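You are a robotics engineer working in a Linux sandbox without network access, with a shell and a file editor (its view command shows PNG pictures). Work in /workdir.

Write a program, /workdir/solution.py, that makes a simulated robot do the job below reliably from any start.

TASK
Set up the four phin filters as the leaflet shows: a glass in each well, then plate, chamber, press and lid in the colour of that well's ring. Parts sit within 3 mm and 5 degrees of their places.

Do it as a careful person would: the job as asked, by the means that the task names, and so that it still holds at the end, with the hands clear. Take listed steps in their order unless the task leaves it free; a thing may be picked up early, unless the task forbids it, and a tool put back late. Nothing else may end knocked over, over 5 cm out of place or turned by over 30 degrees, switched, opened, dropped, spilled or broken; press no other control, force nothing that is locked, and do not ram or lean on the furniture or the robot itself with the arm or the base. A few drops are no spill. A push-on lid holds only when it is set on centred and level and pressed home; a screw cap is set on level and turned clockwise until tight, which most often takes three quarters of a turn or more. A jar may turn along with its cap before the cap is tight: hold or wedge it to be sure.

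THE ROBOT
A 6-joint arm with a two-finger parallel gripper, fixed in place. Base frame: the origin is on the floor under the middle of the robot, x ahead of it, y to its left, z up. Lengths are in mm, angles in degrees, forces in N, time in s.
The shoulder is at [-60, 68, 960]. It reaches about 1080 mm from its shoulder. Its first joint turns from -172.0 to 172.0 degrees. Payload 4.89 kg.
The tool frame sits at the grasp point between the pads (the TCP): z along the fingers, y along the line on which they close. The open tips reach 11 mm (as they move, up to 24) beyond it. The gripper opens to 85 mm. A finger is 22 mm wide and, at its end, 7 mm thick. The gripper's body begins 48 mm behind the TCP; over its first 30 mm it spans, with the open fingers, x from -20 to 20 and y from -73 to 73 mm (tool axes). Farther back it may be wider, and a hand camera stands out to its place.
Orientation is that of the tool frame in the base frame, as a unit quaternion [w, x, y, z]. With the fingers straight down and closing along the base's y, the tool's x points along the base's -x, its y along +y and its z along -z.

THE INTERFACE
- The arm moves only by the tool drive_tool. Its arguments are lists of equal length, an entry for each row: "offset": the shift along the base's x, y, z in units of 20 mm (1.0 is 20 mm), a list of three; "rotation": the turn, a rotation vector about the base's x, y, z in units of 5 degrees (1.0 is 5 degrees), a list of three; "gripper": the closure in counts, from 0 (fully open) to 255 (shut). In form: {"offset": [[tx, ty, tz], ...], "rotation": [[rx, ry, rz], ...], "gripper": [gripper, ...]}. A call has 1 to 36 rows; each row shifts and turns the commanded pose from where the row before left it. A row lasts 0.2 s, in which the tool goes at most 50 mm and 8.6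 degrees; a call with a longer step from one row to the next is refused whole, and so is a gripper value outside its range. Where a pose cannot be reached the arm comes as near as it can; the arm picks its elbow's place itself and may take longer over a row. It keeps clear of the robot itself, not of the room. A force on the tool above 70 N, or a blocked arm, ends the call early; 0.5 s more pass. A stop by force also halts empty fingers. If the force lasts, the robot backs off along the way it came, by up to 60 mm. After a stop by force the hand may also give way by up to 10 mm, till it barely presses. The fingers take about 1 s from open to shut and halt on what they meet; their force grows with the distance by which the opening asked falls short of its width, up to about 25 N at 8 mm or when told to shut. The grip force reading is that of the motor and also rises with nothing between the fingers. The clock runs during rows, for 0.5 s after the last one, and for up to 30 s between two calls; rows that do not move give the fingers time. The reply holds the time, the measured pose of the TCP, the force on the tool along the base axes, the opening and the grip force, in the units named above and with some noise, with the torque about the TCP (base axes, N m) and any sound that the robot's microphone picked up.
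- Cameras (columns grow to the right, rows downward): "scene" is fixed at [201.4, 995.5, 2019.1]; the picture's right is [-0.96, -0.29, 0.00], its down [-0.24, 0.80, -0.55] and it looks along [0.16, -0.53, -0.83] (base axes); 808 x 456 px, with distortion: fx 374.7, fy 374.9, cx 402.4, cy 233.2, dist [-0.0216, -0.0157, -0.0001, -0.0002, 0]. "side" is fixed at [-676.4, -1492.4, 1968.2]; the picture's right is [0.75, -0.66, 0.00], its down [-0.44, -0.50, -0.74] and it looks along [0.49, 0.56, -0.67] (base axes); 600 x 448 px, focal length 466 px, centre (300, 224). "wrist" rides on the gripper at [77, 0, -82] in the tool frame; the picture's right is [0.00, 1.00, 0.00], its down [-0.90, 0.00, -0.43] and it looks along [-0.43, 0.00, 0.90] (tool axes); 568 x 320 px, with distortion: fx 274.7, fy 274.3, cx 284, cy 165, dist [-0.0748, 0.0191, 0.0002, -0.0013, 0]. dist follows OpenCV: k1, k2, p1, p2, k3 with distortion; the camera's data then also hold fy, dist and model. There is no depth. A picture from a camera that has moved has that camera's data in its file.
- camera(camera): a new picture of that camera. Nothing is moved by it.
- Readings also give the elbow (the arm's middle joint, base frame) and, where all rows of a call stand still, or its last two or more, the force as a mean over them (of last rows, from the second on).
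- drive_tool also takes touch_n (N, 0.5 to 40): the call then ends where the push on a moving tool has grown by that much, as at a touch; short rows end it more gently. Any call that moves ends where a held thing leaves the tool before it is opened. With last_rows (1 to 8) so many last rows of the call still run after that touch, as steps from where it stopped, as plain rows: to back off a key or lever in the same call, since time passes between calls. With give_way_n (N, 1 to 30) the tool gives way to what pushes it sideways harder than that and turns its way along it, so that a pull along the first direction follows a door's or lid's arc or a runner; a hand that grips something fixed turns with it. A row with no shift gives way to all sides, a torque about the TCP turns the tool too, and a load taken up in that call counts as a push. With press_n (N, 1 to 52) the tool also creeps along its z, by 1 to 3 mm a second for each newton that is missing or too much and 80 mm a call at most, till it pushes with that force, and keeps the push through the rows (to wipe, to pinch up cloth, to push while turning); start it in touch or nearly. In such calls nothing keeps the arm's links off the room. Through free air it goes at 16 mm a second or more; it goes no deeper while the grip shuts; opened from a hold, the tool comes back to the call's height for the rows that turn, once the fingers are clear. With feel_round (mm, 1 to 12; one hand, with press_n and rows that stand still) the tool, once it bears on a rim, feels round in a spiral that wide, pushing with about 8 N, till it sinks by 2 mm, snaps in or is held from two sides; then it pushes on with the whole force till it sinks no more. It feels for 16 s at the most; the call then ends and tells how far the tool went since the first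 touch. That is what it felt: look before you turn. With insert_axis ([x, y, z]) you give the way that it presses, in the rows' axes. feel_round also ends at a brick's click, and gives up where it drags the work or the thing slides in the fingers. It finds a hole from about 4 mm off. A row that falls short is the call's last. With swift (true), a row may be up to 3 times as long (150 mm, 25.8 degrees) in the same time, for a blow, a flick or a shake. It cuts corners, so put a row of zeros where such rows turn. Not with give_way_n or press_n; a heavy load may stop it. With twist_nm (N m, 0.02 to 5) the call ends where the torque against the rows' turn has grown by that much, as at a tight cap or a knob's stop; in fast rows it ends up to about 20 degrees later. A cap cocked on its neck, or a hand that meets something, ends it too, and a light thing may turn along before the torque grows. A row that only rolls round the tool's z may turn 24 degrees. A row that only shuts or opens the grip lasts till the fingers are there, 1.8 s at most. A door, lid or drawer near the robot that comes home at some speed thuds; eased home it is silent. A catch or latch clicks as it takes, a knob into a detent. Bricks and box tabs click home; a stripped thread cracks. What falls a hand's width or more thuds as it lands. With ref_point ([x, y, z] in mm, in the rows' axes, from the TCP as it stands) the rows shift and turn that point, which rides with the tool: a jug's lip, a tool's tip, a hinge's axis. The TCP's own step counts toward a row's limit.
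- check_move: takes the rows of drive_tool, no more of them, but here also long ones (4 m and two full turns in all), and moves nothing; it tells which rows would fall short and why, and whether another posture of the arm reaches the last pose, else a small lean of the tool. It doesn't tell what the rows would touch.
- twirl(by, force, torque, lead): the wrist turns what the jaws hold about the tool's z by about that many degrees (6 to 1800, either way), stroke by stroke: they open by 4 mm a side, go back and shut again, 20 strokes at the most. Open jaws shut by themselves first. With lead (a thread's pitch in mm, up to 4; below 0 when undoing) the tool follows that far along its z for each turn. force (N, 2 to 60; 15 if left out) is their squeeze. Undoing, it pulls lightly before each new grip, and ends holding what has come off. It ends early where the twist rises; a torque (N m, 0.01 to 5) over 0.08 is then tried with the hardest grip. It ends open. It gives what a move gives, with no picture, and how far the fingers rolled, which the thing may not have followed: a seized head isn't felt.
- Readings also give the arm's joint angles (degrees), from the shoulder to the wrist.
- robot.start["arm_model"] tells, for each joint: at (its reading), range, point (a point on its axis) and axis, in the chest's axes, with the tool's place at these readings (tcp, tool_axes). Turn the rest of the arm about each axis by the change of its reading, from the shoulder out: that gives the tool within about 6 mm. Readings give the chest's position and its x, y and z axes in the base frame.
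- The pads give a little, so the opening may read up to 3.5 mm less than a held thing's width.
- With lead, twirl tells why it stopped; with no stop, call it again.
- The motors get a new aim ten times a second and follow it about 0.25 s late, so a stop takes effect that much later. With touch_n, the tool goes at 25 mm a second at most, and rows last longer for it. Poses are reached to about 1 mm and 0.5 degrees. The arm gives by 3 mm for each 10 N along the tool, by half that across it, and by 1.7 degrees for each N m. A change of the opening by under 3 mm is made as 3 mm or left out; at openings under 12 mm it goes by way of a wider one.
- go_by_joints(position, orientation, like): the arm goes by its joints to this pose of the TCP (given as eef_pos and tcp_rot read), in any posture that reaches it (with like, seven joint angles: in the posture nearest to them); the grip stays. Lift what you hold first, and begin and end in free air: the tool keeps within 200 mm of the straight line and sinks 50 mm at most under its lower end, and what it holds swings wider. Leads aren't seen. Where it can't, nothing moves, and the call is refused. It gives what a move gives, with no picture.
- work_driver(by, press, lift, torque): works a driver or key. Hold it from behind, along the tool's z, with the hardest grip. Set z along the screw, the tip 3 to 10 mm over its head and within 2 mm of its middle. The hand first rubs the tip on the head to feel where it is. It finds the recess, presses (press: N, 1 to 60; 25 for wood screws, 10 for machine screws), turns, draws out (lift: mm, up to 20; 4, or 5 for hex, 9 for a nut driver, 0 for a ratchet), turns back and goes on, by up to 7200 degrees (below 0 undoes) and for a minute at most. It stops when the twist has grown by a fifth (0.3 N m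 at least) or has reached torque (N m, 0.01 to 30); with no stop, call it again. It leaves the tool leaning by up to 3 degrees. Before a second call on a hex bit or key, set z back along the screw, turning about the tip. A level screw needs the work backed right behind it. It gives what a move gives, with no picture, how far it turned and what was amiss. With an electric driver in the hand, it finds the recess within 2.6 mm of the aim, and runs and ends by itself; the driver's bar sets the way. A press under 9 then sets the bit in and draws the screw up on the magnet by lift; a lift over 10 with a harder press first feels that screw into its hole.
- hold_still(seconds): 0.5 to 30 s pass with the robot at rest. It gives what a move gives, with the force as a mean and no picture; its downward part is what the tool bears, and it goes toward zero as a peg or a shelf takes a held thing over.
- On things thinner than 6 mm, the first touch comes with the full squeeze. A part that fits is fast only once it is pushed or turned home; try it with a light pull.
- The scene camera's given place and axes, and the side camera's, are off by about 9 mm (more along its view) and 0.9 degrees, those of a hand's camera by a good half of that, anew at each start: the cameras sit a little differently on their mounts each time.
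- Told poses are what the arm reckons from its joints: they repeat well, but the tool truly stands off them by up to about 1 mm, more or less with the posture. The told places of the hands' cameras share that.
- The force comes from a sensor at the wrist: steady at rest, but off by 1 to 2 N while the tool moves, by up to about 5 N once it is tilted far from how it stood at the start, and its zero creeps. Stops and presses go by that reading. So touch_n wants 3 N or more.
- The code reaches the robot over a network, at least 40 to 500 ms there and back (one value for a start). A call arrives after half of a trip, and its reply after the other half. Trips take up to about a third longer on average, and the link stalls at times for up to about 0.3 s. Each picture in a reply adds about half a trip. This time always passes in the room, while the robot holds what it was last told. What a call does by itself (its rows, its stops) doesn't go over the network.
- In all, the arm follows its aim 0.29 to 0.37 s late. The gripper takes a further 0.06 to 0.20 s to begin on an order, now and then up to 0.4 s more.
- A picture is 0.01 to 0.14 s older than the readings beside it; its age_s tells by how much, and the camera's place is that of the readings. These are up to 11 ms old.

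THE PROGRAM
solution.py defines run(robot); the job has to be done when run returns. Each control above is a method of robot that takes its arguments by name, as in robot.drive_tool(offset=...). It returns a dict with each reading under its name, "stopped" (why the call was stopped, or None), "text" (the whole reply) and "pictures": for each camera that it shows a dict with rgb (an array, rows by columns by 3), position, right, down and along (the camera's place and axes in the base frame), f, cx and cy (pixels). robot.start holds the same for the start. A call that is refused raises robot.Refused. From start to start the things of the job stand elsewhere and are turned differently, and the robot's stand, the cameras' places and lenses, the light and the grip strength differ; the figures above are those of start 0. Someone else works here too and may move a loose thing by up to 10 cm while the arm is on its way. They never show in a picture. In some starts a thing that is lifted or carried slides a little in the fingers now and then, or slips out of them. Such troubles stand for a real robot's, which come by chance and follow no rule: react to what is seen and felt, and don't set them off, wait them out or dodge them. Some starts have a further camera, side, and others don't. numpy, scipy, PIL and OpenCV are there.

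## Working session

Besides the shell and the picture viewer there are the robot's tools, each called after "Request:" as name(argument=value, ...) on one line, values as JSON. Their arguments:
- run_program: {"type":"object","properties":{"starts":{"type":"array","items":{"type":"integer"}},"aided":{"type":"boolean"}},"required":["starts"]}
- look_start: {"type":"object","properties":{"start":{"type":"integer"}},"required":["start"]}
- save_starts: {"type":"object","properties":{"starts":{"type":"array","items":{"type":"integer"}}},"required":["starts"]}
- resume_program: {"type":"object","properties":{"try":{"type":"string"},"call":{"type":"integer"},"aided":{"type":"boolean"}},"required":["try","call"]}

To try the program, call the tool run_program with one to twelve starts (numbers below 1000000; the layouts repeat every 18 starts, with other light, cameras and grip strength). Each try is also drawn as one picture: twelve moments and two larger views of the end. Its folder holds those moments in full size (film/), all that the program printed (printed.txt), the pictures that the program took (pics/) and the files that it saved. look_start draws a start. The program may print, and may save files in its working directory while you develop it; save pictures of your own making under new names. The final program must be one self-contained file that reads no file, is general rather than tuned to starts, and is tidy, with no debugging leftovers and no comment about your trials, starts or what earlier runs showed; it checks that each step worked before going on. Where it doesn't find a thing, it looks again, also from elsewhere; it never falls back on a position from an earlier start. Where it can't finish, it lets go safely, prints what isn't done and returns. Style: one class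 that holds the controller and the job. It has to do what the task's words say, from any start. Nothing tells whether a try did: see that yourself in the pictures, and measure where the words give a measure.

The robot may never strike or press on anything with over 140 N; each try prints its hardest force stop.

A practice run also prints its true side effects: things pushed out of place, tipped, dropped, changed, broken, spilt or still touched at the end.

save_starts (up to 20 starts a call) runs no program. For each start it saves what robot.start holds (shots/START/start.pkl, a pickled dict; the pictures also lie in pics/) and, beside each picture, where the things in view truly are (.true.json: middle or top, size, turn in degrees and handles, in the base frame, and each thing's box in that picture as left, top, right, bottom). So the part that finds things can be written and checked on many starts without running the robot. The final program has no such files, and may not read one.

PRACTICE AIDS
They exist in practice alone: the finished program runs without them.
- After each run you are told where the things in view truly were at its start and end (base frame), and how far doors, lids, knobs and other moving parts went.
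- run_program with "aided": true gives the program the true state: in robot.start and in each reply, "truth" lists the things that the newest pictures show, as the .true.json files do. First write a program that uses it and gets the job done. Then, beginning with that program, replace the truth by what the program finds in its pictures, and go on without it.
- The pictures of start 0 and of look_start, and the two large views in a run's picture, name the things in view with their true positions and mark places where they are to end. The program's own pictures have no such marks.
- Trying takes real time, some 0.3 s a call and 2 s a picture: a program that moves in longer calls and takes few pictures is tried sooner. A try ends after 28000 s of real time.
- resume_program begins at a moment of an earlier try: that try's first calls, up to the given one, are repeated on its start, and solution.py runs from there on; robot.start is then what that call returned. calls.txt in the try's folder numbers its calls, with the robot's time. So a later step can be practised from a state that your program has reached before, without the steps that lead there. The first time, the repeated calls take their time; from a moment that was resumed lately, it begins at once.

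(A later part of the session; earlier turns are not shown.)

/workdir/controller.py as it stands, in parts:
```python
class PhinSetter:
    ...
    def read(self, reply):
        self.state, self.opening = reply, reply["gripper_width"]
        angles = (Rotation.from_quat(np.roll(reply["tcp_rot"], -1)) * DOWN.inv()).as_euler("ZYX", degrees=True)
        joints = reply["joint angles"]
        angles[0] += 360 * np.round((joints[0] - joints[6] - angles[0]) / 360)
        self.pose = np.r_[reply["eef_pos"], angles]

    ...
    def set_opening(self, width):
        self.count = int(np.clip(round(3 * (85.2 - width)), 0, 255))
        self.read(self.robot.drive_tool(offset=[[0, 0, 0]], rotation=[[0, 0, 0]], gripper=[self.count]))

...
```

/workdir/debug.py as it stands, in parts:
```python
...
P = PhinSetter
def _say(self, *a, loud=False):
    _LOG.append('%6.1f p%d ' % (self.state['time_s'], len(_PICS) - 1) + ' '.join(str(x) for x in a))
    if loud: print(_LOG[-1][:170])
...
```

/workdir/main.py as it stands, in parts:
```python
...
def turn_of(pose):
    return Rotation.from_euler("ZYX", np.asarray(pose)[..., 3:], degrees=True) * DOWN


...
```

View /workdir/runs/013_start16/film.png

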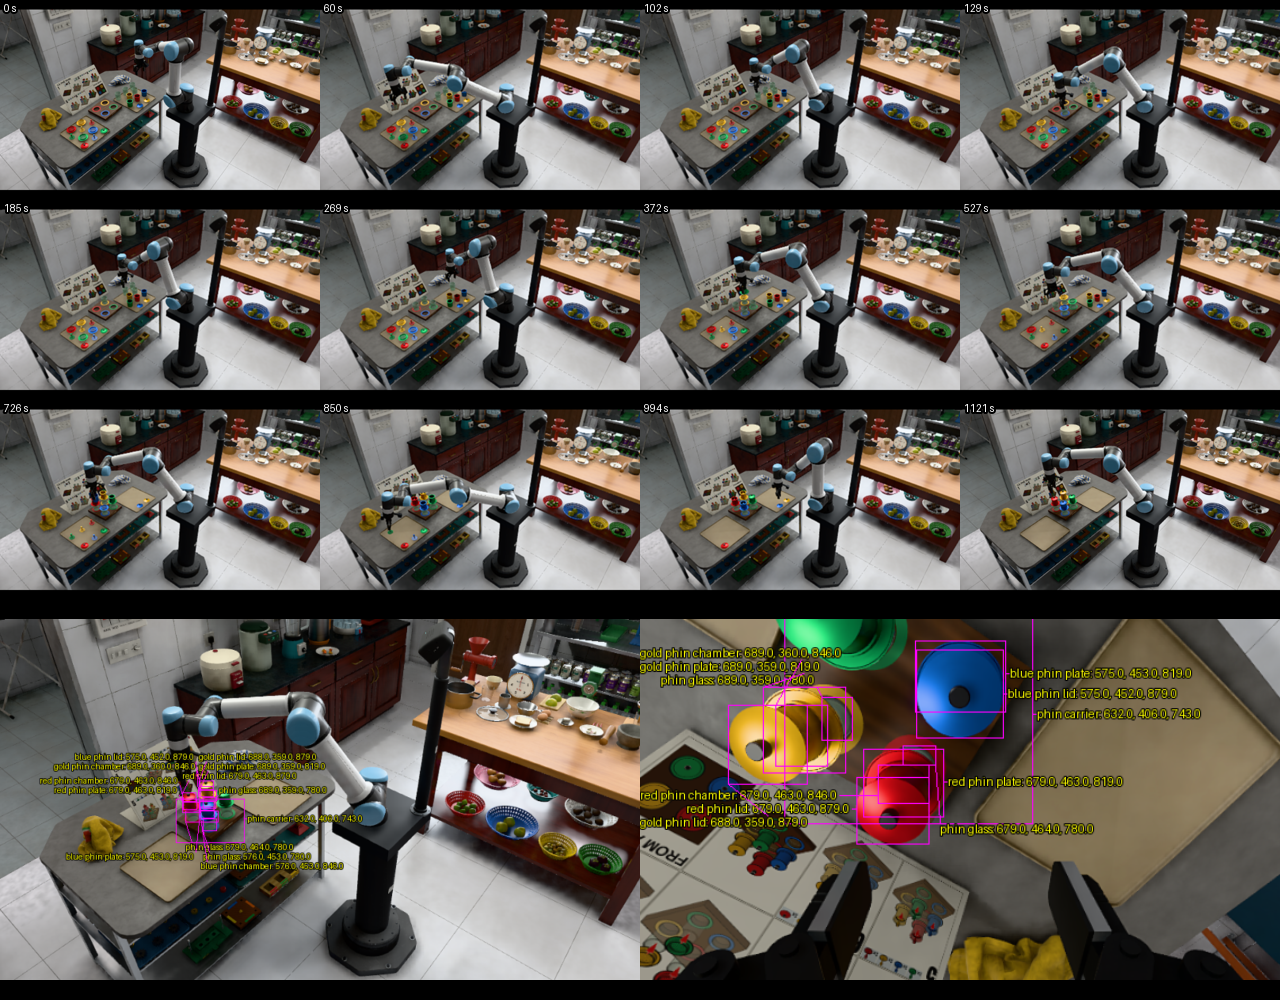

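```bash
cd /workdir && ls runs/013_start16 runs/013_start16/film; grep -n "RESEAT" -B2 -A7 runs/013_start{3,14,15,16,18}/log.txt | cut -c14-190
```

```text
runs/013_start16:
calls.txt
film
film.png
log.txt
pics
printed.txt
solution.py
views.pkl

runs/013_start16/film:
00_0s.png
01_60s.png
02_102s.png
03_129s.png
04_185s.png
05_269s.png
06_372s.png
07_527s.png
08_726s.png
09_850s.png
10_994s.png
11_1121s.png
t3/log.txt-170-1167.7 p116 lower miss -0.6 side [-0.3  0.1] at [585.  514.4 907.   44.4  -4.4   0.4] w 13.7
t3/log.txt-171-1177.0 p117 layer red lid ok d [-1.4 -0.4  0.2] lean 0.3 sc 0.92 sh 1.00 true [-0.2  0.4 -0.6]
t3/log.txt:172:1177.0 p117 RESEAT red lid
t3/log.txt-173-1177.0 p117 == install ('red',) True [4, 5, 5, 5]
t3/log.txt-174-1182.0 p118 scan 0.3s 1 re-li(585,515,867,t0)1.50
t3/log.txt-175-1197.5 p119 at re-li(585,515,867,t0)1.50 [-4.4 -0.3  0. ] d [ 0.6  0.7 -0.8] sc 0.88 w 13.7 gap 9
t3/log.txt-176-1200.1 p120 held red lid [-0.6  0.1 39.5] tilt [-0.2  0. ] sc 0.75 0.78 0.78 w 13.7 moved 0.2 0.2 true [-0.8 -0.4  0.7]
t3/log.txt-177-1200.1 p120 layer red chamber ok d [-0.7 -0.2  0.4] lean 0.5 sc 0.85 sh 1.00 true [ 0.1  0.2 -0.9]
t3/log.txt-178-1206.3 p121 held red lid [-0.7 -0.  39.4] tilt [-0.2  0. ] sc 0.81 0.81 0.81 w 13.7 moved 0.1 0.0 true [-1.  -0.3  0.8]
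t3/log.txt-179-1211.4 p121 lower miss -0.8 side [-0.1  0.1] at [585.  514.4 906.8  44.4  -0.2   0. ] w 13.7

t14/log.txt-169-1134.1 p115 lower miss -0.8 side [-0.  -0.2] at [646.7 504.2 906.4  40.7  -9.6   0.4] w 13.4
t14/log.txt-170-1143.3 p116 layer red lid ok d [-1.4 -1.4 -0.4] lean 0.2 sc 0.87 sh 1.00 true [ 0.5  0.2 -0.3]
t14/log.txt:171:1143.3 p116 RESEAT red lid
t14/log.txt-172-1143.3 p116 == install ('red',) True [4, 5, 5, 5]
t14/log.txt-173-1148.4 p117 scan 0.3s 1 re-li(648,505,867,t0)1.50
t14/log.txt-174-1163.7 p118 at re-li(648,505,867,t0)1.50 [-0.7 -0.1  0.2] d [ 0.5  0.4 -0.1] sc 0.80 w 13.4 gap 9
t14/log.txt-175-1166.4 p119 held red lid [-0.3  0.  38.4] tilt [0.4 0.1] sc 0.83 0.85 0.85 w 13.4 moved 0.2 0.1 true [-0.1 -1.4 -0. ]
t14/log.txt-176-1166.4 p119 layer red chamber ok d [-1.1 -0.7  0.2] lean 0.6 sc 0.87 sh 1.00 true [ 1.2 -0.4 -0.9]
t14/log.txt-177-1172.4 p120 held red lid [-0.3 -0.1 38.4] tilt [0.4 0.2] sc 0.83 0.84 0.84 w 13.4 moved 0.1 0.1 true [ 0.1 -1.1  0.4]
t14/log.txt-178-1177.3 p120 lower miss -0.5 side [0.3 0.4] at [648.6 505.9 906.   40.7   0.4   0.2] w 13.4

t15/log.txt-46- 285.2 p37 lower miss -0.1 side [ 0.2 -0.2] at [673.7 427.5 841.6  34.9  -4.8   0.4] w 55.1
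t15/log.txt-47- 292.6 p38 layer gold plate ok d [-0.7 -1.3  1.4] lean 0.3 sc 0.75 sh 1.00 true [ 0.1  1.  -1.6]
t15/log.txt:48: 292.6 p38 RESEAT gold plate
t15/log.txt-49- 292.6 p38 == install ('gold',) True [1, 1, 1, 1]
t15/log.txt-50- 296.3 p39 scan 2.7s 16 go-pl(674,427,811,t0)1.50
t15/log.txt-51- 311.0 p40 at go-pl(674,427,811,t0)1.50 [ 5.2 -0.3 -0.1] d [ 0.3  0.1 -0.4] sc 0.63 w 55.5 gap 12
t15/log.txt-52- 313.3 p41 held gold plate [ 0.2 -0.2 31. ] tilt [-0.6  0.2] sc 0.64 0.64 0.64 w 55.5 moved 0.2 0.3 true [ 0.4  1.1 -0.8]
t15/log.txt-53- 313.3 p41 layer gold glass ok d [-0.3 -0.4 -0.5] lean 1.0 sc 0.90 sh 1.00 
t15/log.txt-54- 317.4 p42 held gold plate [ 0.2 -0.2 30.9] tilt [-0.6  0.3] sc 0.63 0.64 0.64 w 55.5 moved 0.0 0.1 true [ 0.8  1.4 -0.2]
t15/log.txt-55- 321.1 p42 lower miss 0.4 side [0.1 0.1] at [674.2 428.  841.2  34.9  -0.6   0.3] w 55.5

t16/log.txt-14- 125.7 p18 lower miss -0.1 side [-0.7 -0.1] at [575.9 452.6 805.4  41.3   0.3   0.2] w 54.8
t16/log.txt-15- 133.2 p19 layer blue glass ok d [-1.3 -0.9 -0.6] lean 0.9 sc 0.90 sh 1.00 true [0.7 1.3 0.9]
t16/log.txt:16: 133.2 p19 RESEAT blue glass
t16/log.txt-17- 133.2 p19 == install ('blue',) True [0, 0, 0, 0]
t16/log.txt-18- 137.3 p20 scan 2.4s 20 -gl(574,452,742,t1)1.50 gr-li(434,590)0.95 bl-pl(507,641)0.81
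t16/log.txt-19- 151.9 p21 at -gl(574,452,742,t1)1.50 [-1.3  0.9  0.2] d [0.8 0.6 0.2] sc 0.83 w 55.2 gap 33
t16/log.txt-20- 155.7 p22 held None glass [-0.3 -0.  62.4] tilt [1.  0.1] sc 0.74 0.73 0.74 w 55.2 moved 0.4 0.3 true [-0.7  0.8 -0.1]
t16/log.txt-21- 155.7 p22 layer gold ring ok d [-0.2 -0.1  0.3] lean 0.6 sc 0.94 sh 1.00 
t16/log.txt-22- 162.2 p23 held None glass [-0.2  0.  62.4] tilt [0.9 0.1] sc 0.76 0.76 0.76 w 55.2 moved 0.1 0.1 true [-0.4  0.7  0.2]
t16/log.txt-23- 166.4 p23 lower miss -0.4 side [-0.4 -0.4] at [690.1 359.3 804.6  29.7   0.9   0.1] w 55.2

t18/log.txt-150- 953.9 p103 lower miss -0.7 side [-0.2 -0.4] at [557.3 574.9 906.2  49.2   0.1   0.2] w 14.0
t18/log.txt-151- 962.5 p104 layer green lid ok d [-1.  -1.1 -0.1] lean 0.6 sc 0.90 sh 1.00 
t18/log.txt:152: 962.5 p104 RESEAT green lid
t18/log.txt-153- 962.5 p104 == install ('green',) True [4, 4, 4, 4]
t18/log.txt-154- 966.6 p105 scan 0.4s 4 gr-li(557,575,868,t1)1.50
t18/log.txt-155- 980.2 p106 at gr-li(557,575,868,t1)1.50 [ 0.8  0.1 -0.6] d [ 0.2  0.5 -0.2] sc 0.82 w 14.0 gap 9
t18/log.txt-156- 982.7 p107 held green lid [ 0.1  0.2 37.7] tilt [0.6 0.1] sc 0.82 0.82 0.82 w 14.0 moved 0.2 0.1 
t18/log.txt-157- 982.7 p107 layer green chamber ok d [-0.7 -0.6  0. ] lean 1.1 sc 0.87 sh 1.00 
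t18/log.txt-158- 987.2 p108 held green lid [ 0.1  0.1 37.7] tilt [0.6 0.1] sc 0.83 0.83 0.83 w 14.0 moved 0.1 0.0 
t18/log.txt-159- 991.4 p108 lower miss -0.1 side [0.4 0.4] at [558.  575.7 905.5  49.2   0.6   0.1] w 14.0
```

```bash
cd /workdir && grep -n "left the tool" -B3 -A12 runs/013_start16/log.txt | cut -c1-200; for r in 009_start6 010_start15 010_start16 010_start17; do grep -h "left the tool" -B2 runs/$r/log.txt | cut -c1-220; done; grep -h "moved [1-9][0-9]\|moved [3-9]\." runs/01[23]_*/log.txt | cut -c1-170
```

```text
72- 427.1 p54 layer blue plate ok d [-0.4 -0.2  0.4] lean 0.7 sc 0.82 sh 1.00 true [-0.2  0.6 -0.5]
73- 427.1 p54 == install ('blue',) True [1, 2, 2, 2]
74- 432.2 p55 scan 1.3s 13 go-pr(578,694)0.84 gr-pr(573,793)0.81 re-pl(649,748)0.76
75: 445.1 p56 STOP stopped in row 8: the held thing left the tool; the commande [648.4 747.3 824.8  49.9 -10.1   0.2] w 34.4 F [-0.8, 0.5, 0.0]
76- 446.0 p56 at re-pl(649,748)0.76 [ -1.8 -10.   -0. ] d [-0.1 -0.2  0.1] sc 0.60 w 0.0 gap 16
77- 446.0 p56 TROUBLE move ('red',) RuntimeError('the part slipped out of the fingers')
78- 446.0 p56 == install ('red',) False [1, 2, 2, 2]
79- 459.8 p58 layer red plate NO d [ 0.2  0.1 -1. ] lean 1.8 sc 0.36 sh 1.00 
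80- 463.9 p59 layer red plate NO d [ 0.3  0.  -2.2] lean 0.8 sc 0.34 sh 1.00 
81- 469.9 p60 layer red plate NO d [ 1.4 -1.2 -1.5] lean 2.8 sc 0.35 sh 1.00 
82- 480.1 p61 scan 2.2s 13 re-li(425,785)0.94 re-pr(583,595)0.89 bl-pr(430,687)0.86 go-pr(578,694)0.85 gr-pr(573,794)0.83 re-pl(647,750)0.76
83- 486.7 p62 scan 2.1s 13 gr-li(435,588)0.95 re-pr(583,594)0.89 go-pr(578,694)0.86 gr-pr(573,794)0.83 re-pl(647,750)0.76
84- 493.1 p63 scan 2.3s 13 re-li(425,785)0.94 re-pr(583,594)0.89 bl-pr(430,687)0.86 go-pr(579,695)0.86 gr-pr(573,794)0.83 re-pl(646,750)0.76
85- 499.9 p64 scan 2.4s 13 re-pr(583,594)0.89 go-pr(577,695)0.86 gr-pr(573,794)0.84 re-pl(646,750)0.76
86-   strays re-pl(646,750,733,t0)0.73
87- 526.9 p65 layer red glass ok d [ 0.   0.4 -0.7] lean 0.4 sc 0.96 sh 1.00 true [-0.3  0.9  1. ]
 142.9 p17 scan 1.8s 19 go-ch(584,174)0.94 -gl(658,125)0.73 -gl(657,223)0.72 -gl(659,27)0.68
 152.5 p18 at None glass d [0.  0.3 0.1] lean 0.0 sc 0.74 sh 0.96 0
 162.4 STOP stopped in row 13: the held thing left the tool; the commanded pose is now the measured one [633.5 299.9 912.4  26.3  -0.2  -0.1] w 0.0 F [-0.3, 0.3, 0.1]
 112.2 p16 scan 2.2s 19 go-ch(586,237)0.90 -gl(662,192)0.79 -gl(657,290)0.72
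 120.4 p17 at None glass d [-0.1 -0.   0.4] lean 0.0 sc 0.83 sh 1.00 0
 124.2 STOP stopped in row 6: the held thing left the tool; the commanded pose is now the measured one [660.9 191.9 859.7  17.8  -0.1  -0.2] w 31.8 F [-0.4, 0.1, -0.2]
 242.0 p32 scan 1.1s 16 gr-pr(573,792)0.75 re-pl(649,748)0.70
 249.3 p33 at red plate d [-0.  -0.   0.3] lean 0.0 sc 0.61 sh 0.97 0
 253.2 STOP stopped in row 7: the held thing left the tool; the commanded pose is now the measured one [647.9 747.4 824.9  52.  -10.3   0.1] w 31.3 F [0.1, 1.0, 0.3]
 232.0 p26 scan 1.8s 16 -gl(701,41)0.77
 241.6 p27 at None glass d [-0.2 -0.1  0.2] lean 0.0 sc 0.79 sh 1.00 0
 251.3 STOP stopped in row 14: the held thing left the tool; the commanded pose is now the measured one [686.7 283.4 912.2  22.1  -0.2  -0. ] w 4.8 F [0.8, 0.1, -0.4]
 548.4 p71 held blue chamber [ 1.3 -1.3 69.3] tilt [-1.   1.3] sc 0.21 0.21 0.87 w 50.7 moved 16.0 1.5 true [0.3 1.5 0.3]
 652.5 p82 held red press [-2.2 -1.3 62.3] tilt [-1.7  1.4] sc 0.56 0.63 0.63 w 12.9 moved 4.4 2.3 true [-2.1 -0.1  3.8]
 230.6 p26 held None glass [-2.6 -0.1 48.1] tilt [1.6 0.1] sc 0.32 0.44 0.69 w 54.4 moved 15.0 1.0 
1061.3 p103 held blue lid [ 0.  -0.2 44.7] tilt [0.8 0.3] sc 0.13 0.92 0.92 w 13.6 moved 6.0 0.9 true [-0.  -0.7 -1.2]
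 704.8 p73 held blue chamber [-0.3  0.1 46.4] tilt [ 0.  -0.1] sc 0.25 0.82 0.82 w 50.0 moved 6.5 0.2 true [ 0.6 -0.1 -0.2]
```

```bash
cd /workdir && cat > chaos.py <<'EOF'

# ---- rehearsal of drops
_C = Record(picks=0, doom=None, at=None, rng=None)
DROPS, KINDS = 3, range(20)
_pick0, _drive0 = P.pick, P.drive
def _pick(self, part, grasp):
    if _C.rng is None:
        _C.rng = np.random.default_rng(int(self.white[0] * 1e6) + 1); _C.at = set(_C.rng.choice(list(KINDS), DROPS, replace=False))
    n = sum(self.layers.values())
    _C.doom = int(_C.rng.integers(3, 26)) if n in _C.at else None
    _C.at.discard(n)
    return _pick0(self, part, grasp)
def _drive(self, poses, **options):
    if self.held and _C.doom is not None and not options:
        if _C.doom >= len(poses):
            _C.doom -= len(poses)
        else:
            k, _C.doom = _C.doom, None
            p = np.vstack([self.pose, poses[:k + 3]]); t = turn_of(p)
            off = np.diff(p[:, :3], axis=0) / 20; rot = (t[1:] * t[:-1].inv()).as_rotvec(degrees=True) / 5
            wide = int(max(3 * (85.2 - self.opening - (25 if self.held.kind in ('press', 'lid') else 9)), 0))
            self.read(self.robot.drive_tool(offset=off.tolist(), rotation=rot.tolist(), gripper=[255 if i < k else wide for i in range(len(off))]))
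            self.set_opening(85.2 - wide / 3); self.set_opening(0)
            _say(self, 'DROP', self.held.colour, self.held.kind, self.pose, loud=True)
            self.held, self.last_place = None, self.pose[:3]
            raise RuntimeError('dropped')
    if options and self.held and self.pose[2] > self.tray + 60: _C.doom = None
    return _drive0(self, poses, **options)
P.pick, P.drive = _pick, _drive
EOF
cat > build.sh <<'EOF'
#!/bin/sh
cd /workdir
case "$1" in
final) cat vision.py controller.py > solution.py;;
chaos) cat vision.py controller.py debug.py chaos.py > solution.py;;
*) cat vision.py controller.py debug.py > solution.py;;
esac
cat vision.py controller.py > main.py
python3 -c "import ast;ast.parse(open('solution.py').read())" && wc -l solution.py
EOF
./build.sh chaos; nproc
```

```text
1324 solution.py
2
```

Request:
run_program(starts=[20,21,23,25,28,29,32,34], aided=true)

```text
start 20: the program ran to its end; ended at 1370 s after 619 calls; force stops 0; side effects: none; picture: runs/014_start20/film.png
truly, at the start (base frame, mm): phin carrier middle [524.0, 370.0, 743.0], turned -94.0 degrees; phin glass middle [608.0, 166.0, 772.0], turned -93.0 degrees; red phin plate middle [614.0, 691.0, 743.0], turned -91.0 degrees; red phin chamber middle [455.0, 76.0, 761.0], turned -93.0 degrees; red phin press middle [537.0, 543.0, 755.0], turned -91.0 degrees; red phin lid middle [394.0, 744.0, 746.0], turned -91.0 degrees; phin glass middle [603.0, 68.0, 772.0], turned -93.0 degrees; gold phin plate middle [612.0, 591.0, 743.0], turned -91.0 degrees; gold phin chamber middle [531.0, 121.0, 761.0], turned -93.0 degrees; gold phin press middle [540.0, 643.0, 755.0], turned -91.0 degrees; gold phin lid middle [379.0, 31.0, 746.0],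 turned -93.0 degrees; phin glass middle [598.0, -29.0, 772.0], turned -93.0 degrees; blue phin plate middle [466.0, 595.0, 743.0], turned -91.0 degrees; blue phin chamber middle [450.0, -22.0, 761.0], turned -93.0 degrees; blue phin press middle [392.0, 646.0, 755.0], turned -91.0 degrees; blue phin lid middle [384.0, 129.0, 746.0], turned -93.0 degrees
truly, at the end (base frame, mm): phin carrier middle [524.0, 370.0, 743.0], turned -94.0 degrees; phin glass middle [475.0, 426.0, 780.0], turned -68.0 degrees; red phin plate middle [578.0, 419.0, 819.0], turned -102.0 degrees; red phin chamber middle [579.0, 419.0, 846.0], turned -65.0 degrees; red phin press middle [578.0, 418.0, 843.0], turned -63.0 degrees; red phin lid middle [578.0, 419.0, 879.0], turned -48.0 degrees; phin glass middle [579.0, 419.0, 780.0], turned -84.0 degrees; gold phin plate middle [573.0, 315.0, 819.0], turned -110.0 degrees; gold phin chamber middle [572.0, 315.0, 846.0], turned -72.0 degrees; gold phin press middle [573.0, 314.0, 843.0], turned -91.0 degrees; gold phin lid middle [572.0, 314.0, 879.0], turned -72.0 degrees; phin glass middle [468.0, 322.0, 780.0], turned -54.0 degrees; blue phin plate middle [475.0, 426.0, 819.0], turned -106.0 degrees; blue phin chamber middle [475.0, 426.0, 846.0], turned -47.0 degrees; blue phin press middle [474.0, 427.0, 843.0], turned -106.0 degrees; blue phin lid middle [475.0, 426.0, 879.0], turned -61.0 degrees
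 206.0 p25 DROP None glass [509.8 348.9 901.2  37.8  -0.3   0. ]
 206.0 p25 TROUBLE travel ('green',) RuntimeError('dropped')
 811.6 p92 SOUND heard: thud
 814.4 p92 DROP gold press [569.5 525.1 952.2  42.9  -0.1  -0. ]
 814.4 p92 TROUBLE travel ('gold',) RuntimeError('dropped')
1121.0 p129 RESEAT blue lid
1228.4 p141 SOUND heard: thud
1231.1 p141 DROP red lid [587.5 492.5 959.   43.4  -0.1  -0.3]
1231.1 p141 TROUBLE travel ('red',) RuntimeError('dropped')
layers [5, 5, 5, 5] sim 1370 real 748 pics 163

start 21: the program ran to its end; ended at 1928 s after 744 calls; force stops 0; side effects: none; picture: runs/014_start21/film.png
truly, at the start (base frame, mm): phin carrier middle [531.0, 466.0, 743.0], turned -93.0 degrees; phin glass middle [618.0, 270.0, 772.0], turned -89.0 degrees; red phin plate middle [630.0, 786.0, 743.0], turned -96.0 degrees; red phin chamber middle [473.0, 169.0, 761.0], turned -89.0 degrees; red phin press middle [543.0, 643.0, 755.0], turned -96.0 degrees; red phin lid middle [415.0, 855.0, 746.0], turned -96.0 degrees; phin glass middle [621.0, 172.0, 772.0], turned -89.0 degrees; gold phin plate middle [620.0, 686.0, 743.0], turned -96.0 degrees; gold phin chamber middle [545.0, 219.0, 761.0], turned -89.0 degrees; gold phin press middle [552.0, 743.0, 755.0], turned -96.0 degrees; gold phin lid middle [400.0, 118.0, 746.0], turned -89.0 degrees; phin glass middle [623.0, 74.0, 772.0], turned -89.0 degrees; blue phin plate middle [475.0, 700.0, 743.0], turned -96.0 degrees; blue phin chamber middle [475.0, 71.0, 761.0], turned -89.0 degrees; blue phin press middle [405.0, 757.0, 755.0], turned -96.0 degrees; blue phin lid middle [397.0, 216.0, 746.0], turned -89.0 degrees
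truly, at the end (base frame, mm): phin carrier middle [531.0, 466.0, 743.0], turned -93.0 degrees; phin glass middle [580.0, 411.0, 780.0], turned -79.0 degrees; red phin plate middle [585.0, 515.0, 819.0], turned -61.0 degrees; red phin chamber middle [586.0, 515.0, 846.0], turned 76.0 degrees; red phin press middle [585.0, 514.0, 843.0], turned -71.0 degrees; red phin lid middle [585.0, 514.0, 879.0], turned -121.0 degrees; phin glass middle [585.0, 515.0, 780.0], turned -74.0 degrees; gold phin plate middle [580.0, 411.0, 819.0], turned -107.0 degrees; gold phin chamber middle [580.0, 411.0, 846.0], turned -71.0 degrees; gold phin press middle [580.0, 410.0, 843.0], turned -118.0 degrees; gold phin lid middle [580.0, 410.0, 879.0], turned -70.0 degrees; phin glass middle [481.0, 520.0, 780.0], turned -47.0 degrees; blue phin plate middle [481.0, 520.0, 819.0], turned -105.0 degrees; blue phin chamber middle [481.0, 520.0, 846.0], turned -53.0 degrees; blue phin press middle [481.0, 520.0, 843.0], turned -115.0 degrees; blue phin lid middle [481.0, 520.0, 879.0], turned -68.0 degrees
 135.8 p18 RESEAT blue glass
 573.7 p60 DROP red chamber [554.  368.5 903.1  32.7  -0.6  -0.1]
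 573.7 p60 TROUBLE travel ('red',) RuntimeError('dropped')
1268.9 p135 DROP blue chamber [475.   70.8 864.2   9.8   0.3   0.5]
1268.9 p135 TROUBLE travel ('blue',) RuntimeError('dropped')
1538.8 p164 DROP green press [ 538.   646.4  949.2 -122.1   16.     0. ]
1538.8 p164 TROUBLE travel ('green',) RuntimeError('dropped')
layers [5, 5, 5, 5] sim 1928 real 1083 pics 211

start 23: the program ran to its end; ended at 4485 s after 1582 calls; force stops 0; side effects: none; picture: runs/014_start23/film.png
truly, at the start (base frame, mm): phin carrier middle [559.0, 362.0, 743.0], turned 88.0 degrees; phin glass middle [675.0, 176.0, 772.0], turned -93.0 degrees; red phin plate middle [675.0, 680.0, 743.0], turned -97.0 degrees; red phin chamber middle [522.0, 86.0, 761.0], turned -93.0 degrees; red phin press middle [585.0, 540.0, 755.0], turned -97.0 degrees; red phin lid middle [461.0, 753.0, 746.0], turned -97.0 degrees; phin glass middle [670.0, 78.0, 772.0], turned -93.0 degrees; gold phin plate middle [663.0, 581.0, 743.0], turned -97.0 degrees; gold phin chamber middle [599.0, 131.0, 761.0], turned -93.0 degrees; gold phin press middle [597.0, 639.0, 755.0], turned -97.0 degrees; gold phin lid middle [446.0, 41.0, 746.0], turned -93.0 degrees; phin glass middle [665.0, -20.0, 772.0], turned -93.0 degrees; blue phin plate middle [518.0, 598.0, 743.0], turned -97.0 degrees; blue phin chamber middle [517.0, -12.0, 761.0], turned -93.0 degrees; blue phin press middle [450.0, 656.0, 755.0], turned -97.0 degrees; blue phin lid middle [451.0, 139.0, 746.0], turned -93.0 degrees
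truly, at the end (base frame, mm): phin carrier middle [559.0, 362.0, 743.0], turned 88.0 degrees; phin glass middle [609.0, 309.0, 780.0], turned -84.0 degrees; red phin plate middle [505.0, 312.0, 819.0], turned -111.0 degrees; red phin chamber middle [505.0, 312.0, 846.0], turned -68.0 degrees; red phin press middle [552.0, 359.0, 777.0], turned -77.0 degrees; red phin lid middle [461.0, 753.0, 746.0], turned -97.0 degrees; phin glass middle [612.0, 412.0, 780.0], turned -86.0 degrees; gold phin plate middle [508.0, 415.0, 819.0], turned 58.0 degrees; gold phin chamber middle [508.0, 416.0, 846.0], turned -61.0 degrees; gold phin press middle [509.0, 416.0, 843.0], turned -104.0 degrees; gold phin lid middle [508.0, 416.0, 879.0], turned -61.0 degrees; phin glass middle [505.0, 311.0, 780.0], turned -58.0 degrees; blue phin plate middle [609.0, 309.0, 819.0], turned -116.0 degrees; blue phin chamber middle [609.0, 309.0, 846.0], turned -64.0 degrees; blue phin press middle [609.0, 309.0, 843.0], turned -128.0 degrees; blue phin lid middle [609.0, 309.0, 879.0], turned -83.0 degrees
 410.6 p45 DROP gold plate [546.  448.9 946.7  42.9  -0.4  -0.2]
 410.6 p45 TROUBLE travel ('gold',) RuntimeError('dropped')
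 840.9 p92 SOUND heard: thud
 843.6 p92 DROP red press [548.  344.  998.9  34.7  -0.2  -0.3]
 843.6 p92 TROUBLE travel ('red',) RuntimeError('dropped')
1357.0 p160 TROUBLE search ('red', 3) RuntimeError("it wasn't found")
1924.0 p232 TROUBLE search ('red', 3) RuntimeError("it wasn't found")
2568.9 p311 TROUBLE search ('red',) RuntimeError("it wasn't found")
3079.0 p379 TROUBLE search ('red', 3) RuntimeError("it wasn't found")
3638.3 p451 TROUBLE search ('red', 3) RuntimeError("it wasn't found")
4184.4 p519 TROUBLE search ('red',) RuntimeError("it wasn't found")
4260.1 p531 TROUBLE choose ('red',) RuntimeError('there is no room for the hand')
4295.4 p539 TROUBLE choose ('red',) RuntimeError('there is no room for the hand')
Not done: press, lid of the red filter.
The last trouble: there is no room for the hand.
layers [3, 5, 5, 5] sim 4485 real 2530 pics 567

start 25: the program ran to its end; ended at 1243 s after 583 calls; force stops 0; side effects: none; picture: runs/014_start25/film.png
truly, at the start (base frame, mm): phin carrier middle [598.0, 432.0, 743.0], turned -89.0 degrees; phin glass middle [650.0, 242.0, 772.0], turned -81.0 degrees; red phin plate middle [663.0, 750.0, 743.0], turned -90.0 degrees; red phin chamber middle [519.0, 121.0, 761.0], turned -81.0 degrees; red phin press middle [590.0, 600.0, 755.0], turned -90.0 degrees; red phin lid middle [442.0, 798.0, 746.0], turned -90.0 degrees; phin glass middle [665.0, 145.0, 772.0], turned -81.0 degrees; gold phin plate middle [663.0, 650.0, 743.0], turned -90.0 degrees; gold phin chamber middle [584.0, 182.0, 761.0], turned -81.0 degrees; gold phin press middle [590.0, 700.0, 755.0], turned -90.0 degrees; gold phin lid middle [454.0, 61.0, 746.0], turned -81.0 degrees; phin glass middle [681.0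, 48.0, 772.0], turned -81.0 degrees; blue phin plate middle [517.0, 650.0, 743.0], turned -90.0 degrees; blue phin chamber middle [535.0, 25.0, 761.0], turned -81.0 degrees; blue phin press middle [442.0, 700.0, 755.0], turned -90.0 degrees; blue phin lid middle [438.0, 158.0, 746.0], turned -81.0 degrees
truly, at the end (base frame, mm): phin carrier middle [598.0, 432.0, 743.0], turned -89.0 degrees; phin glass middle [545.0, 484.0, 780.0], turned -76.0 degrees; red phin plate middle [649.0, 485.0, 819.0], turned -56.0 degrees; red phin chamber middle [650.0, 485.0, 846.0], turned -52.0 degrees; red phin press middle [649.0, 485.0, 843.0], turned -70.0 degrees; red phin lid middle [649.0, 484.0, 879.0], turned -111.0 degrees; phin glass middle [650.0, 484.0, 780.0], turned -82.0 degrees; gold phin plate middle [730.0, 393.0, 747.0], turned -85.0 degrees; gold phin chamber middle [584.0, 181.0, 761.0], turned -80.0 degrees; gold phin press middle [590.0, 700.0, 755.0], turned -90.0 degrees; gold phin lid middle [454.0, 61.0, 746.0], turned -81.0 degrees; phin glass middle [546.0, 379.0, 780.0], turned -43.0 degrees; blue phin plate middle [545.0, 484.0, 819.0], turned -95.0 degrees; blue phin chamber middle [545.0, 484.0, 846.0], turned -36.0 degrees; blue phin press middle [545.0, 484.0, 843.0], turned -105.0 degrees; blue phin lid middle [545.0, 484.0, 879.0], turned -56.0 degrees
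 294.7 p37 DROP gold plate [694.7 409.8 943.1  32.6   0.5   0. ]
 294.7 p37 TROUBLE travel ('gold',) RuntimeError('dropped')
 382.9 p49 TROUBLE choose ('gold',) RuntimeError('there is no room for the hand')
 417.1 p57 TROUBLE choose ('gold',) RuntimeError('there is no room for the hand')
 450.5 p65 TROUBLE choose ('gold',) RuntimeError('there is no room for the hand')
 484.1 p73 TROUBLE choose ('gold',) RuntimeError('there is no room for the hand')
 710.8 p103 SOUND heard: thud
 713.5 p103 DROP green chamber [528.9 276.9 904.5  32.7  -0.    0.1]
 713.5 p103 TROUBLE travel ('green',) RuntimeError('dropped')
 852.6 p122 STOP stopped in row 8: the held thing left the tool; the commande [505.8 227.3 847.7  29.9  -0.2  -0.1] w 33.2 F [-0.8, 0.3, -0.7]
 853.7 p122 TROUBLE _drive ('green',) RuntimeError('the part slipped out of the fingers')
 929.1 p133 TROUBLE choose ('green',) RuntimeError('there is no room for the hand')
 958.7 p140 TROUBLE choose ('green',) RuntimeError('there is no room for the hand')
1029.6 p149 TROUBLE choose ('green',) RuntimeError('there is no room for the hand')
Not done: plate, chamber, press, lid of the gold filter.
Not done: chamber, press, lid of the green filter.
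The last trouble: there is no room for the hand.
layers [5, 1, 2, 5] sim 1243 real 737 pics 180

start 28: the program ran to its end; ended at 1385 s after 673 calls; force stops 0; side effects: none; picture: runs/014_start28/film.png
truly, at the start (base frame, mm): phin carrier middle [507.0, 421.0, 743.0], turned -86.0 degrees; phin glass middle [605.0, 228.0, 772.0], turned -93.0 degrees; red phin plate middle [595.0, 754.0, 743.0], turned -86.0 degrees; red phin chamber middle [452.0, 139.0, 761.0], turned -93.0 degrees; red phin press middle [531.0, 600.0, 755.0], turned -86.0 degrees; red phin lid middle [371.0, 788.0, 746.0], turned -86.0 degrees; phin glass middle [599.0, 130.0, 772.0], turned -93.0 degrees; gold phin plate middle [601.0, 654.0, 743.0], turned -86.0 degrees; gold phin chamber middle [528.0, 183.0, 761.0], turned -93.0 degrees; gold phin press middle [525.0, 700.0, 755.0], turned -86.0 degrees; gold phin lid middle [375.0, 94.0, 746.0], turned -93.0 degrees; phin glass middle [594.0, 32.0, 772.0], turned -93.0 degrees; blue phin plate middle [455.0, 645.0, 743.0], turned -86.0 degrees; blue phin chamber middle [446.0, 41.0, 761.0], turned -93.0 degrees; blue phin press middle [377.0, 690.0, 755.0], turned -86.0 degrees; blue phin lid middle [381.0, 192.0, 746.0], turned -93.0 degrees
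truly, at the end (base frame, mm): phin carrier middle [507.0, 421.0, 743.0], turned -86.0 degrees; phin glass middle [451.0, 469.0, 780.0], turned -74.0 degrees; red phin plate middle [555.0, 477.0, 819.0], turned -91.0 degrees; red phin chamber middle [555.0, 478.0, 846.0], turned -70.0 degrees; red phin press middle [554.0, 477.0, 843.0], turned -63.0 degrees; red phin lid middle [555.0, 477.0, 879.0], turned -113.0 degrees; phin glass middle [554.0, 477.0, 780.0], turned -80.0 degrees; gold phin plate middle [562.0, 372.0, 819.0], turned -99.0 degrees; gold phin chamber middle [562.0, 373.0, 846.0], turned -76.0 degrees; gold phin press middle [562.0, 374.0, 843.0], turned -109.0 degrees; gold phin lid middle [562.0, 373.0, 879.0], turned -76.0 degrees; phin glass middle [458.0, 365.0, 780.0], turned -52.0 degrees; blue phin plate middle [451.0, 470.0, 819.0], turned -122.0 degrees; blue phin chamber middle [451.0, 470.0, 846.0], turned -53.0 degrees; blue phin press middle [451.0, 470.0, 843.0], turned -106.0 degrees; blue phin lid middle [452.0, 469.0, 879.0], turned -73.0 degrees
 236.8 p31 SOUND heard: thud
 239.4 p31 DROP None glass [590.6  37.5 894.    0.6  -0.6   0.1]
 239.4 p31 TROUBLE travel ('green',) RuntimeError('dropped')
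 468.2 p59 TROUBLE pick ('blue',) RuntimeError("it wasn't between the fingers")
 652.3 p85 DROP green chamber [456.7 236.6 900.4  30.   -0.1  -0.1]
 652.3 p85 TROUBLE travel ('green',) RuntimeError('dropped')
 798.1 p105 DROP blue chamber [445.4  41.6 862.9   9.8   0.1   0.1]
 798.1 p105 TROUBLE travel ('blue',) RuntimeError('dropped')
1183.8 p153 TROUBLE choose ('gold',) RuntimeError('there is no room for the hand')
1298.5 p171 TROUBLE choose ('gold',) RuntimeError('there is no room for the hand')
layers [5, 5, 5, 5] sim 1385 real 805 pics 189

start 29: the program ran to its end; ended at 1390 s after 656 calls; force stops 0; side effects: none; picture: runs/014_start29/film.png
truly, at the start (base frame, mm): phin carrier middle [650.0, 399.0, 743.0], turned -88.0 degrees; phin glass middle [695.0, 229.0, 772.0], turned -88.0 degrees; red phin plate middle [704.0, 752.0, 743.0], turned -87.0 degrees; red phin chamber middle [551.0, 125.0, 761.0], turned -88.0 degrees; red phin press middle [639.0, 599.0, 755.0], turned -87.0 degrees; red phin lid middle [481.0, 789.0, 746.0], turned -87.0 degrees; phin glass middle [699.0, 131.0, 772.0], turned -88.0 degrees; gold phin plate middle [709.0, 652.0, 743.0], turned -87.0 degrees; gold phin chamber middle [623.0, 177.0, 761.0], turned -88.0 degrees; gold phin press middle [634.0, 699.0, 755.0], turned -87.0 degrees; gold phin lid middle [479.0, 73.0, 746.0], turned -88.0 degrees; phin glass middle [703.0, 33.0, 772.0], turned -88.0 degrees; blue phin plate middle [563.0, 645.0, 743.0], turned -87.0 degrees; blue phin chamber middle [555.0, 27.0, 761.0], turned -88.0 degrees; blue phin press middle [486.0, 692.0, 755.0], turned -87.0 degrees; blue phin lid middle [475.0, 171.0, 746.0], turned -88.0 degrees
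truly, at the end (base frame, mm): phin carrier middle [650.0, 399.0, 743.0], turned -88.0 degrees; phin glass middle [596.0, 450.0, 780.0], turned -83.0 degrees; red phin plate middle [700.0, 453.0, 819.0], turned -111.0 degrees; red phin chamber middle [700.0, 453.0, 846.0], turned -65.0 degrees; red phin press middle [700.0, 453.0, 843.0], turned -99.0 degrees; red phin lid middle [699.0, 453.0, 879.0], turned -112.0 degrees; phin glass middle [699.0, 453.0, 780.0], turned -82.0 degrees; gold phin plate middle [703.0, 349.0, 819.0], turned -106.0 degrees; gold phin chamber middle [703.0, 349.0, 846.0], turned -79.0 degrees; gold phin press middle [702.0, 350.0, 843.0], turned -106.0 degrees; gold phin lid middle [704.0, 349.0, 879.0], turned -70.0 degrees; phin glass middle [703.0, 349.0, 780.0], turned -59.0 degrees; blue phin plate middle [595.0, 449.0, 819.0], turned -96.0 degrees; blue phin chamber middle [595.0, 450.0, 846.0], turned -48.0 degrees; blue phin press middle [595.0, 449.0, 843.0], turned -107.0 degrees; blue phin lid middle [595.0, 450.0, 879.0], turned -65.0 degrees
 197.1 p26 SOUND heard: thud
 200.0 p26 DROP None glass [665.4 172.9 893.6  15.5  -0.2   0.1]
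 200.0 p26 TROUBLE travel ('gold',) RuntimeError('dropped')
 443.5 p54 DROP green plate [598.9 567.1 883.7  46.9   0.3  -0. ]
 443.5 p54 TROUBLE travel ('green',) RuntimeError('dropped')
 625.7 p78 STOP stopped in row 6: the held thing left the tool; the commande [ 696.3  717.5  842.6 -111.9   19.1   -0.1] w 0.0 F [-1.2, -0.1, -0.8]
 626.6 p78 TROUBLE _drive ('red',) RuntimeError('the part slipped out of the fingers')
1158.4 p139 DROP green lid [626.3 395.2 978.8  34.4  -0.4   0.1]
1158.4 p139 TROUBLE travel ('green',) RuntimeError('dropped')
layers [5, 5, 5, 5] sim 1390 real 820 pics 175

start 32: the program ran to its end; ended at 5813 s after 2170 calls; force stops 0; side effects: none; picture: runs/014_start32/film.png
truly, at the start (base frame, mm): phin carrier middle [589.0, 464.0, 743.0], turned -101.0 degrees; phin glass middle [667.0, 278.0, 772.0], turned -90.0 degrees; red phin plate middle [664.0, 798.0, 743.0], turned -93.0 degrees; red phin chamber middle [519.0, 180.0, 761.0], turned -90.0 degrees; red phin press middle [584.0, 652.0, 755.0], turned -93.0 degrees; red phin lid middle [445.0, 857.0, 746.0], turned -93.0 degrees; phin glass middle [667.0, 180.0, 772.0], turned -90.0 degrees; gold phin plate middle [659.0, 699.0, 743.0], turned -93.0 degrees; gold phin chamber middle [593.0, 229.0, 761.0], turned -90.0 degrees; gold phin press middle [588.0, 752.0, 755.0], turned -93.0 degrees; gold phin lid middle [445.0, 131.0, 746.0], turned -90.0 degrees; phin glass middle [667.0, 82.0, 772.0], turned -90.0 degrees; blue phin plate middle [513.0, 706.0, 743.0], turned -93.0 degrees; blue phin chamber middle [519.0, 82.0, 761.0], turned -90.0 degrees; blue phin press middle [441.0, 759.0, 755.0], turned -93.0 degrees; blue phin lid middle [445.0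, 229.0, 746.0], turned -90.0 degrees
truly, at the end (base frame, mm): phin carrier middle [589.0, 464.0, 743.0], turned -101.0 degrees; phin glass middle [547.0, 525.0, 780.0], turned -63.0 degrees; red phin plate middle [649.0, 506.0, 819.0], turned -113.0 degrees; red phin chamber middle [650.0, 506.0, 846.0], turned -69.0 degrees; red phin press middle [650.0, 506.0, 843.0], turned -83.0 degrees; red phin lid middle [649.0, 506.0, 879.0], turned -122.0 degrees; phin glass middle [649.0, 505.0, 780.0], turned -80.0 degrees; gold phin plate middle [629.0, 403.0, 819.0], turned -107.0 degrees; gold phin chamber middle [630.0, 403.0, 846.0], turned -74.0 degrees; gold phin press middle [629.0, 403.0, 843.0], turned -107.0 degrees; gold phin lid middle [629.0, 403.0, 879.0], turned -75.0 degrees; phin glass middle [630.0, 403.0, 780.0], turned -66.0 degrees; blue phin plate middle [547.0, 526.0, 819.0], turned -106.0 degrees; blue phin chamber middle [547.0, 527.0, 846.0], turned -53.0 degrees; blue phin press middle [546.0, 526.0, 843.0], turned -105.0 degrees; blue phin lid middle [546.0, 527.0, 879.0], turned -72.0 degrees
 192.5 p25 DROP None glass [576.1 381.5 894.8  34.6  -0.3  -0.2]
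 192.5 p25 TROUBLE travel ('green',) RuntimeError('dropped')
 426.0 p52 DROP green plate [517.4 805.2 840.7  60.   -5.2  -0.1]
 426.0 p52 TROUBLE travel ('green',) RuntimeError('dropped')
1095.2 p128 DROP green lid [569.9 459.2 979.   42.1  -0.   -0.3]
1095.2 p128 TROUBLE travel ('green',) RuntimeError('dropped')
1748.8 p216 TROUBLE search ('green', 4) RuntimeError("it wasn't found")
2410.1 p304 TROUBLE search ('green', 4) RuntimeError("it wasn't found")
3100.8 p398 TROUBLE search ('green',) RuntimeError("it wasn't found")
3618.7 p474 TROUBLE search ('green', 4) RuntimeError("it wasn't found")
4264.7 p562 TROUBLE search ('green', 4) RuntimeError("it wasn't found")
4903.5 p646 TROUBLE search ('green',) RuntimeError("it wasn't found")
5537.6 p734 TROUBLE search ('green', 4) RuntimeError("it wasn't found")
5751.6 p772 TROUBLE choose ('green',) RuntimeError('there is no room for the hand')
5779.0 p778 TROUBLE choose ('green',) RuntimeError('there is no room for the hand')
Not done: lid of the green filter.
The last trouble: there is no room for the hand.
layers [5, 5, 4, 5] sim 5813 real 3140 pics 787

start 34: the program ran to its end; ended at 10740 s after 3366 calls; force stops 0; side effects: phin chamber blue on the floor; picture: runs/014_start34/film.png
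truly, at the start (base frame, mm): phin carrier middle [632.0, 406.0, 743.0], turned -84.0 degrees; phin glass middle [650.0, 230.0, 772.0], turned -88.0 degrees; red phin plate middle [648.0, 748.0, 743.0], turned -87.0 degrees; red phin chamber middle [506.0, 127.0, 761.0], turned -88.0 degrees; red phin press middle [583.0, 595.0, 755.0], turned -87.0 degrees; red phin lid middle [425.0, 785.0, 746.0], turned -87.0 degrees; phin glass middle [654.0, 132.0, 772.0], turned -88.0 degrees; gold phin plate middle [653.0, 648.0, 743.0], turned -87.0 degrees; gold phin chamber middle [577.0, 157.0, 761.0], turned -16.0 degrees; gold phin press middle [578.0, 694.0, 755.0], turned -87.0 degrees; gold phin lid middle [433.0, 75.0, 746.0], turned -88.0 degrees; phin glass middle [657.0, 34.0, 772.0], turned -88.0 degrees; blue phin plate middle [507.0, 641.0, 743.0], turned -87.0 degrees; blue phin chamber middle [509.0, 29.0, 761.0], turned -88.0 degrees; blue phin press middle [430.0, 687.0, 755.0], turned -87.0 degrees; blue phin lid middle [430.0, 173.0, 746.0], turned -88.0 degrees
truly, at the end (base frame, mm): phin carrier middle [632.0, 406.0, 743.0], turned -84.0 degrees; phin glass middle [689.0, 359.0, 780.0], turned -97.0 degrees; red phin plate middle [679.0, 463.0, 819.0], turned -100.0 degrees; red phin chamber middle [679.0, 463.0, 846.0], turned -66.0 degrees; red phin press middle [679.0, 463.0, 843.0], turned -100.0 degrees; red phin lid middle [678.0, 463.0, 879.0], turned -123.0 degrees; phin glass middle [679.0, 463.0, 780.0], turned -80.0 degrees; gold phin plate middle [689.0, 359.0, 819.0], turned -107.0 degrees; gold phin chamber middle [689.0, 359.0, 846.0], turned -6.0 degrees; gold phin press middle [689.0, 359.0, 843.0], turned -107.0 degrees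; gold phin lid middle [689.0, 359.0, 879.0], turned -69.0 degrees; phin glass middle [575.0, 453.0, 780.0], turned -40.0 degrees; blue phin plate middle [576.0, 453.0, 819.0], turned -100.0 degrees; blue phin chamber middle [34.0, 673.0, 27.0], turned -89.0 degrees; blue phin press middle [430.0, 687.0, 755.0], turned -87.0 degrees; blue phin lid middle [430.0, 173.0, 746.0], turned -88.0 degrees
 131.0 p19 RESEAT blue glass
 628.2 p76 SOUND heard: thud
 629.1 p76 SOUND heard: thud, thud
 630.9 p76 DROP blue chamber [571.6 297.7 949.8  24.2   0.2   0.2]
 630.9 p76 TROUBLE travel ('blue',) RuntimeError('dropped')
2106.0 p249 TROUBLE search ('blue',) RuntimeError("it wasn't found")
2855.6 p337 TROUBLE search ('blue', 2) RuntimeError("it wasn't found")
3623.4 p425 TROUBLE search ('blue', 2) RuntimeError("it wasn't found")
4353.7 p509 TROUBLE search ('blue',) RuntimeError("it wasn't found")
5107.3 p597 TROUBLE search ('blue', 2) RuntimeError("it wasn't found")
5866.2 p685 TROUBLE search ('blue', 2) RuntimeError("it wasn't found")
6583.7 p769 TROUBLE search ('blue',) RuntimeError("it wasn't found")
7367.2 p857 TROUBLE search ('blue', 2) RuntimeError("it wasn't found")
8136.1 p945 TROUBLE search ('blue', 2) RuntimeError("it wasn't found")
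8867.8 p1029 TROUBLE search ('blue',) RuntimeError("it wasn't found")
9578.7 p1117 TROUBLE search ('blue', 2) RuntimeError("it wasn't found")
10324.4 p1205 TROUBLE search ('blue', 2) RuntimeError("it wasn't found")
10529.4 p1224 DROP green lid [435.5 589.6 829.9  60.4  -0.    0.3]
10529.4 p1224 TROUBLE move ('green',) RuntimeError('dropped')
Not done: chamber, press, lid of the blue filter.
The last trouble: dropped.
layers [5, 5, 5, 2] sim 10740 real 6478 pics 1256
```

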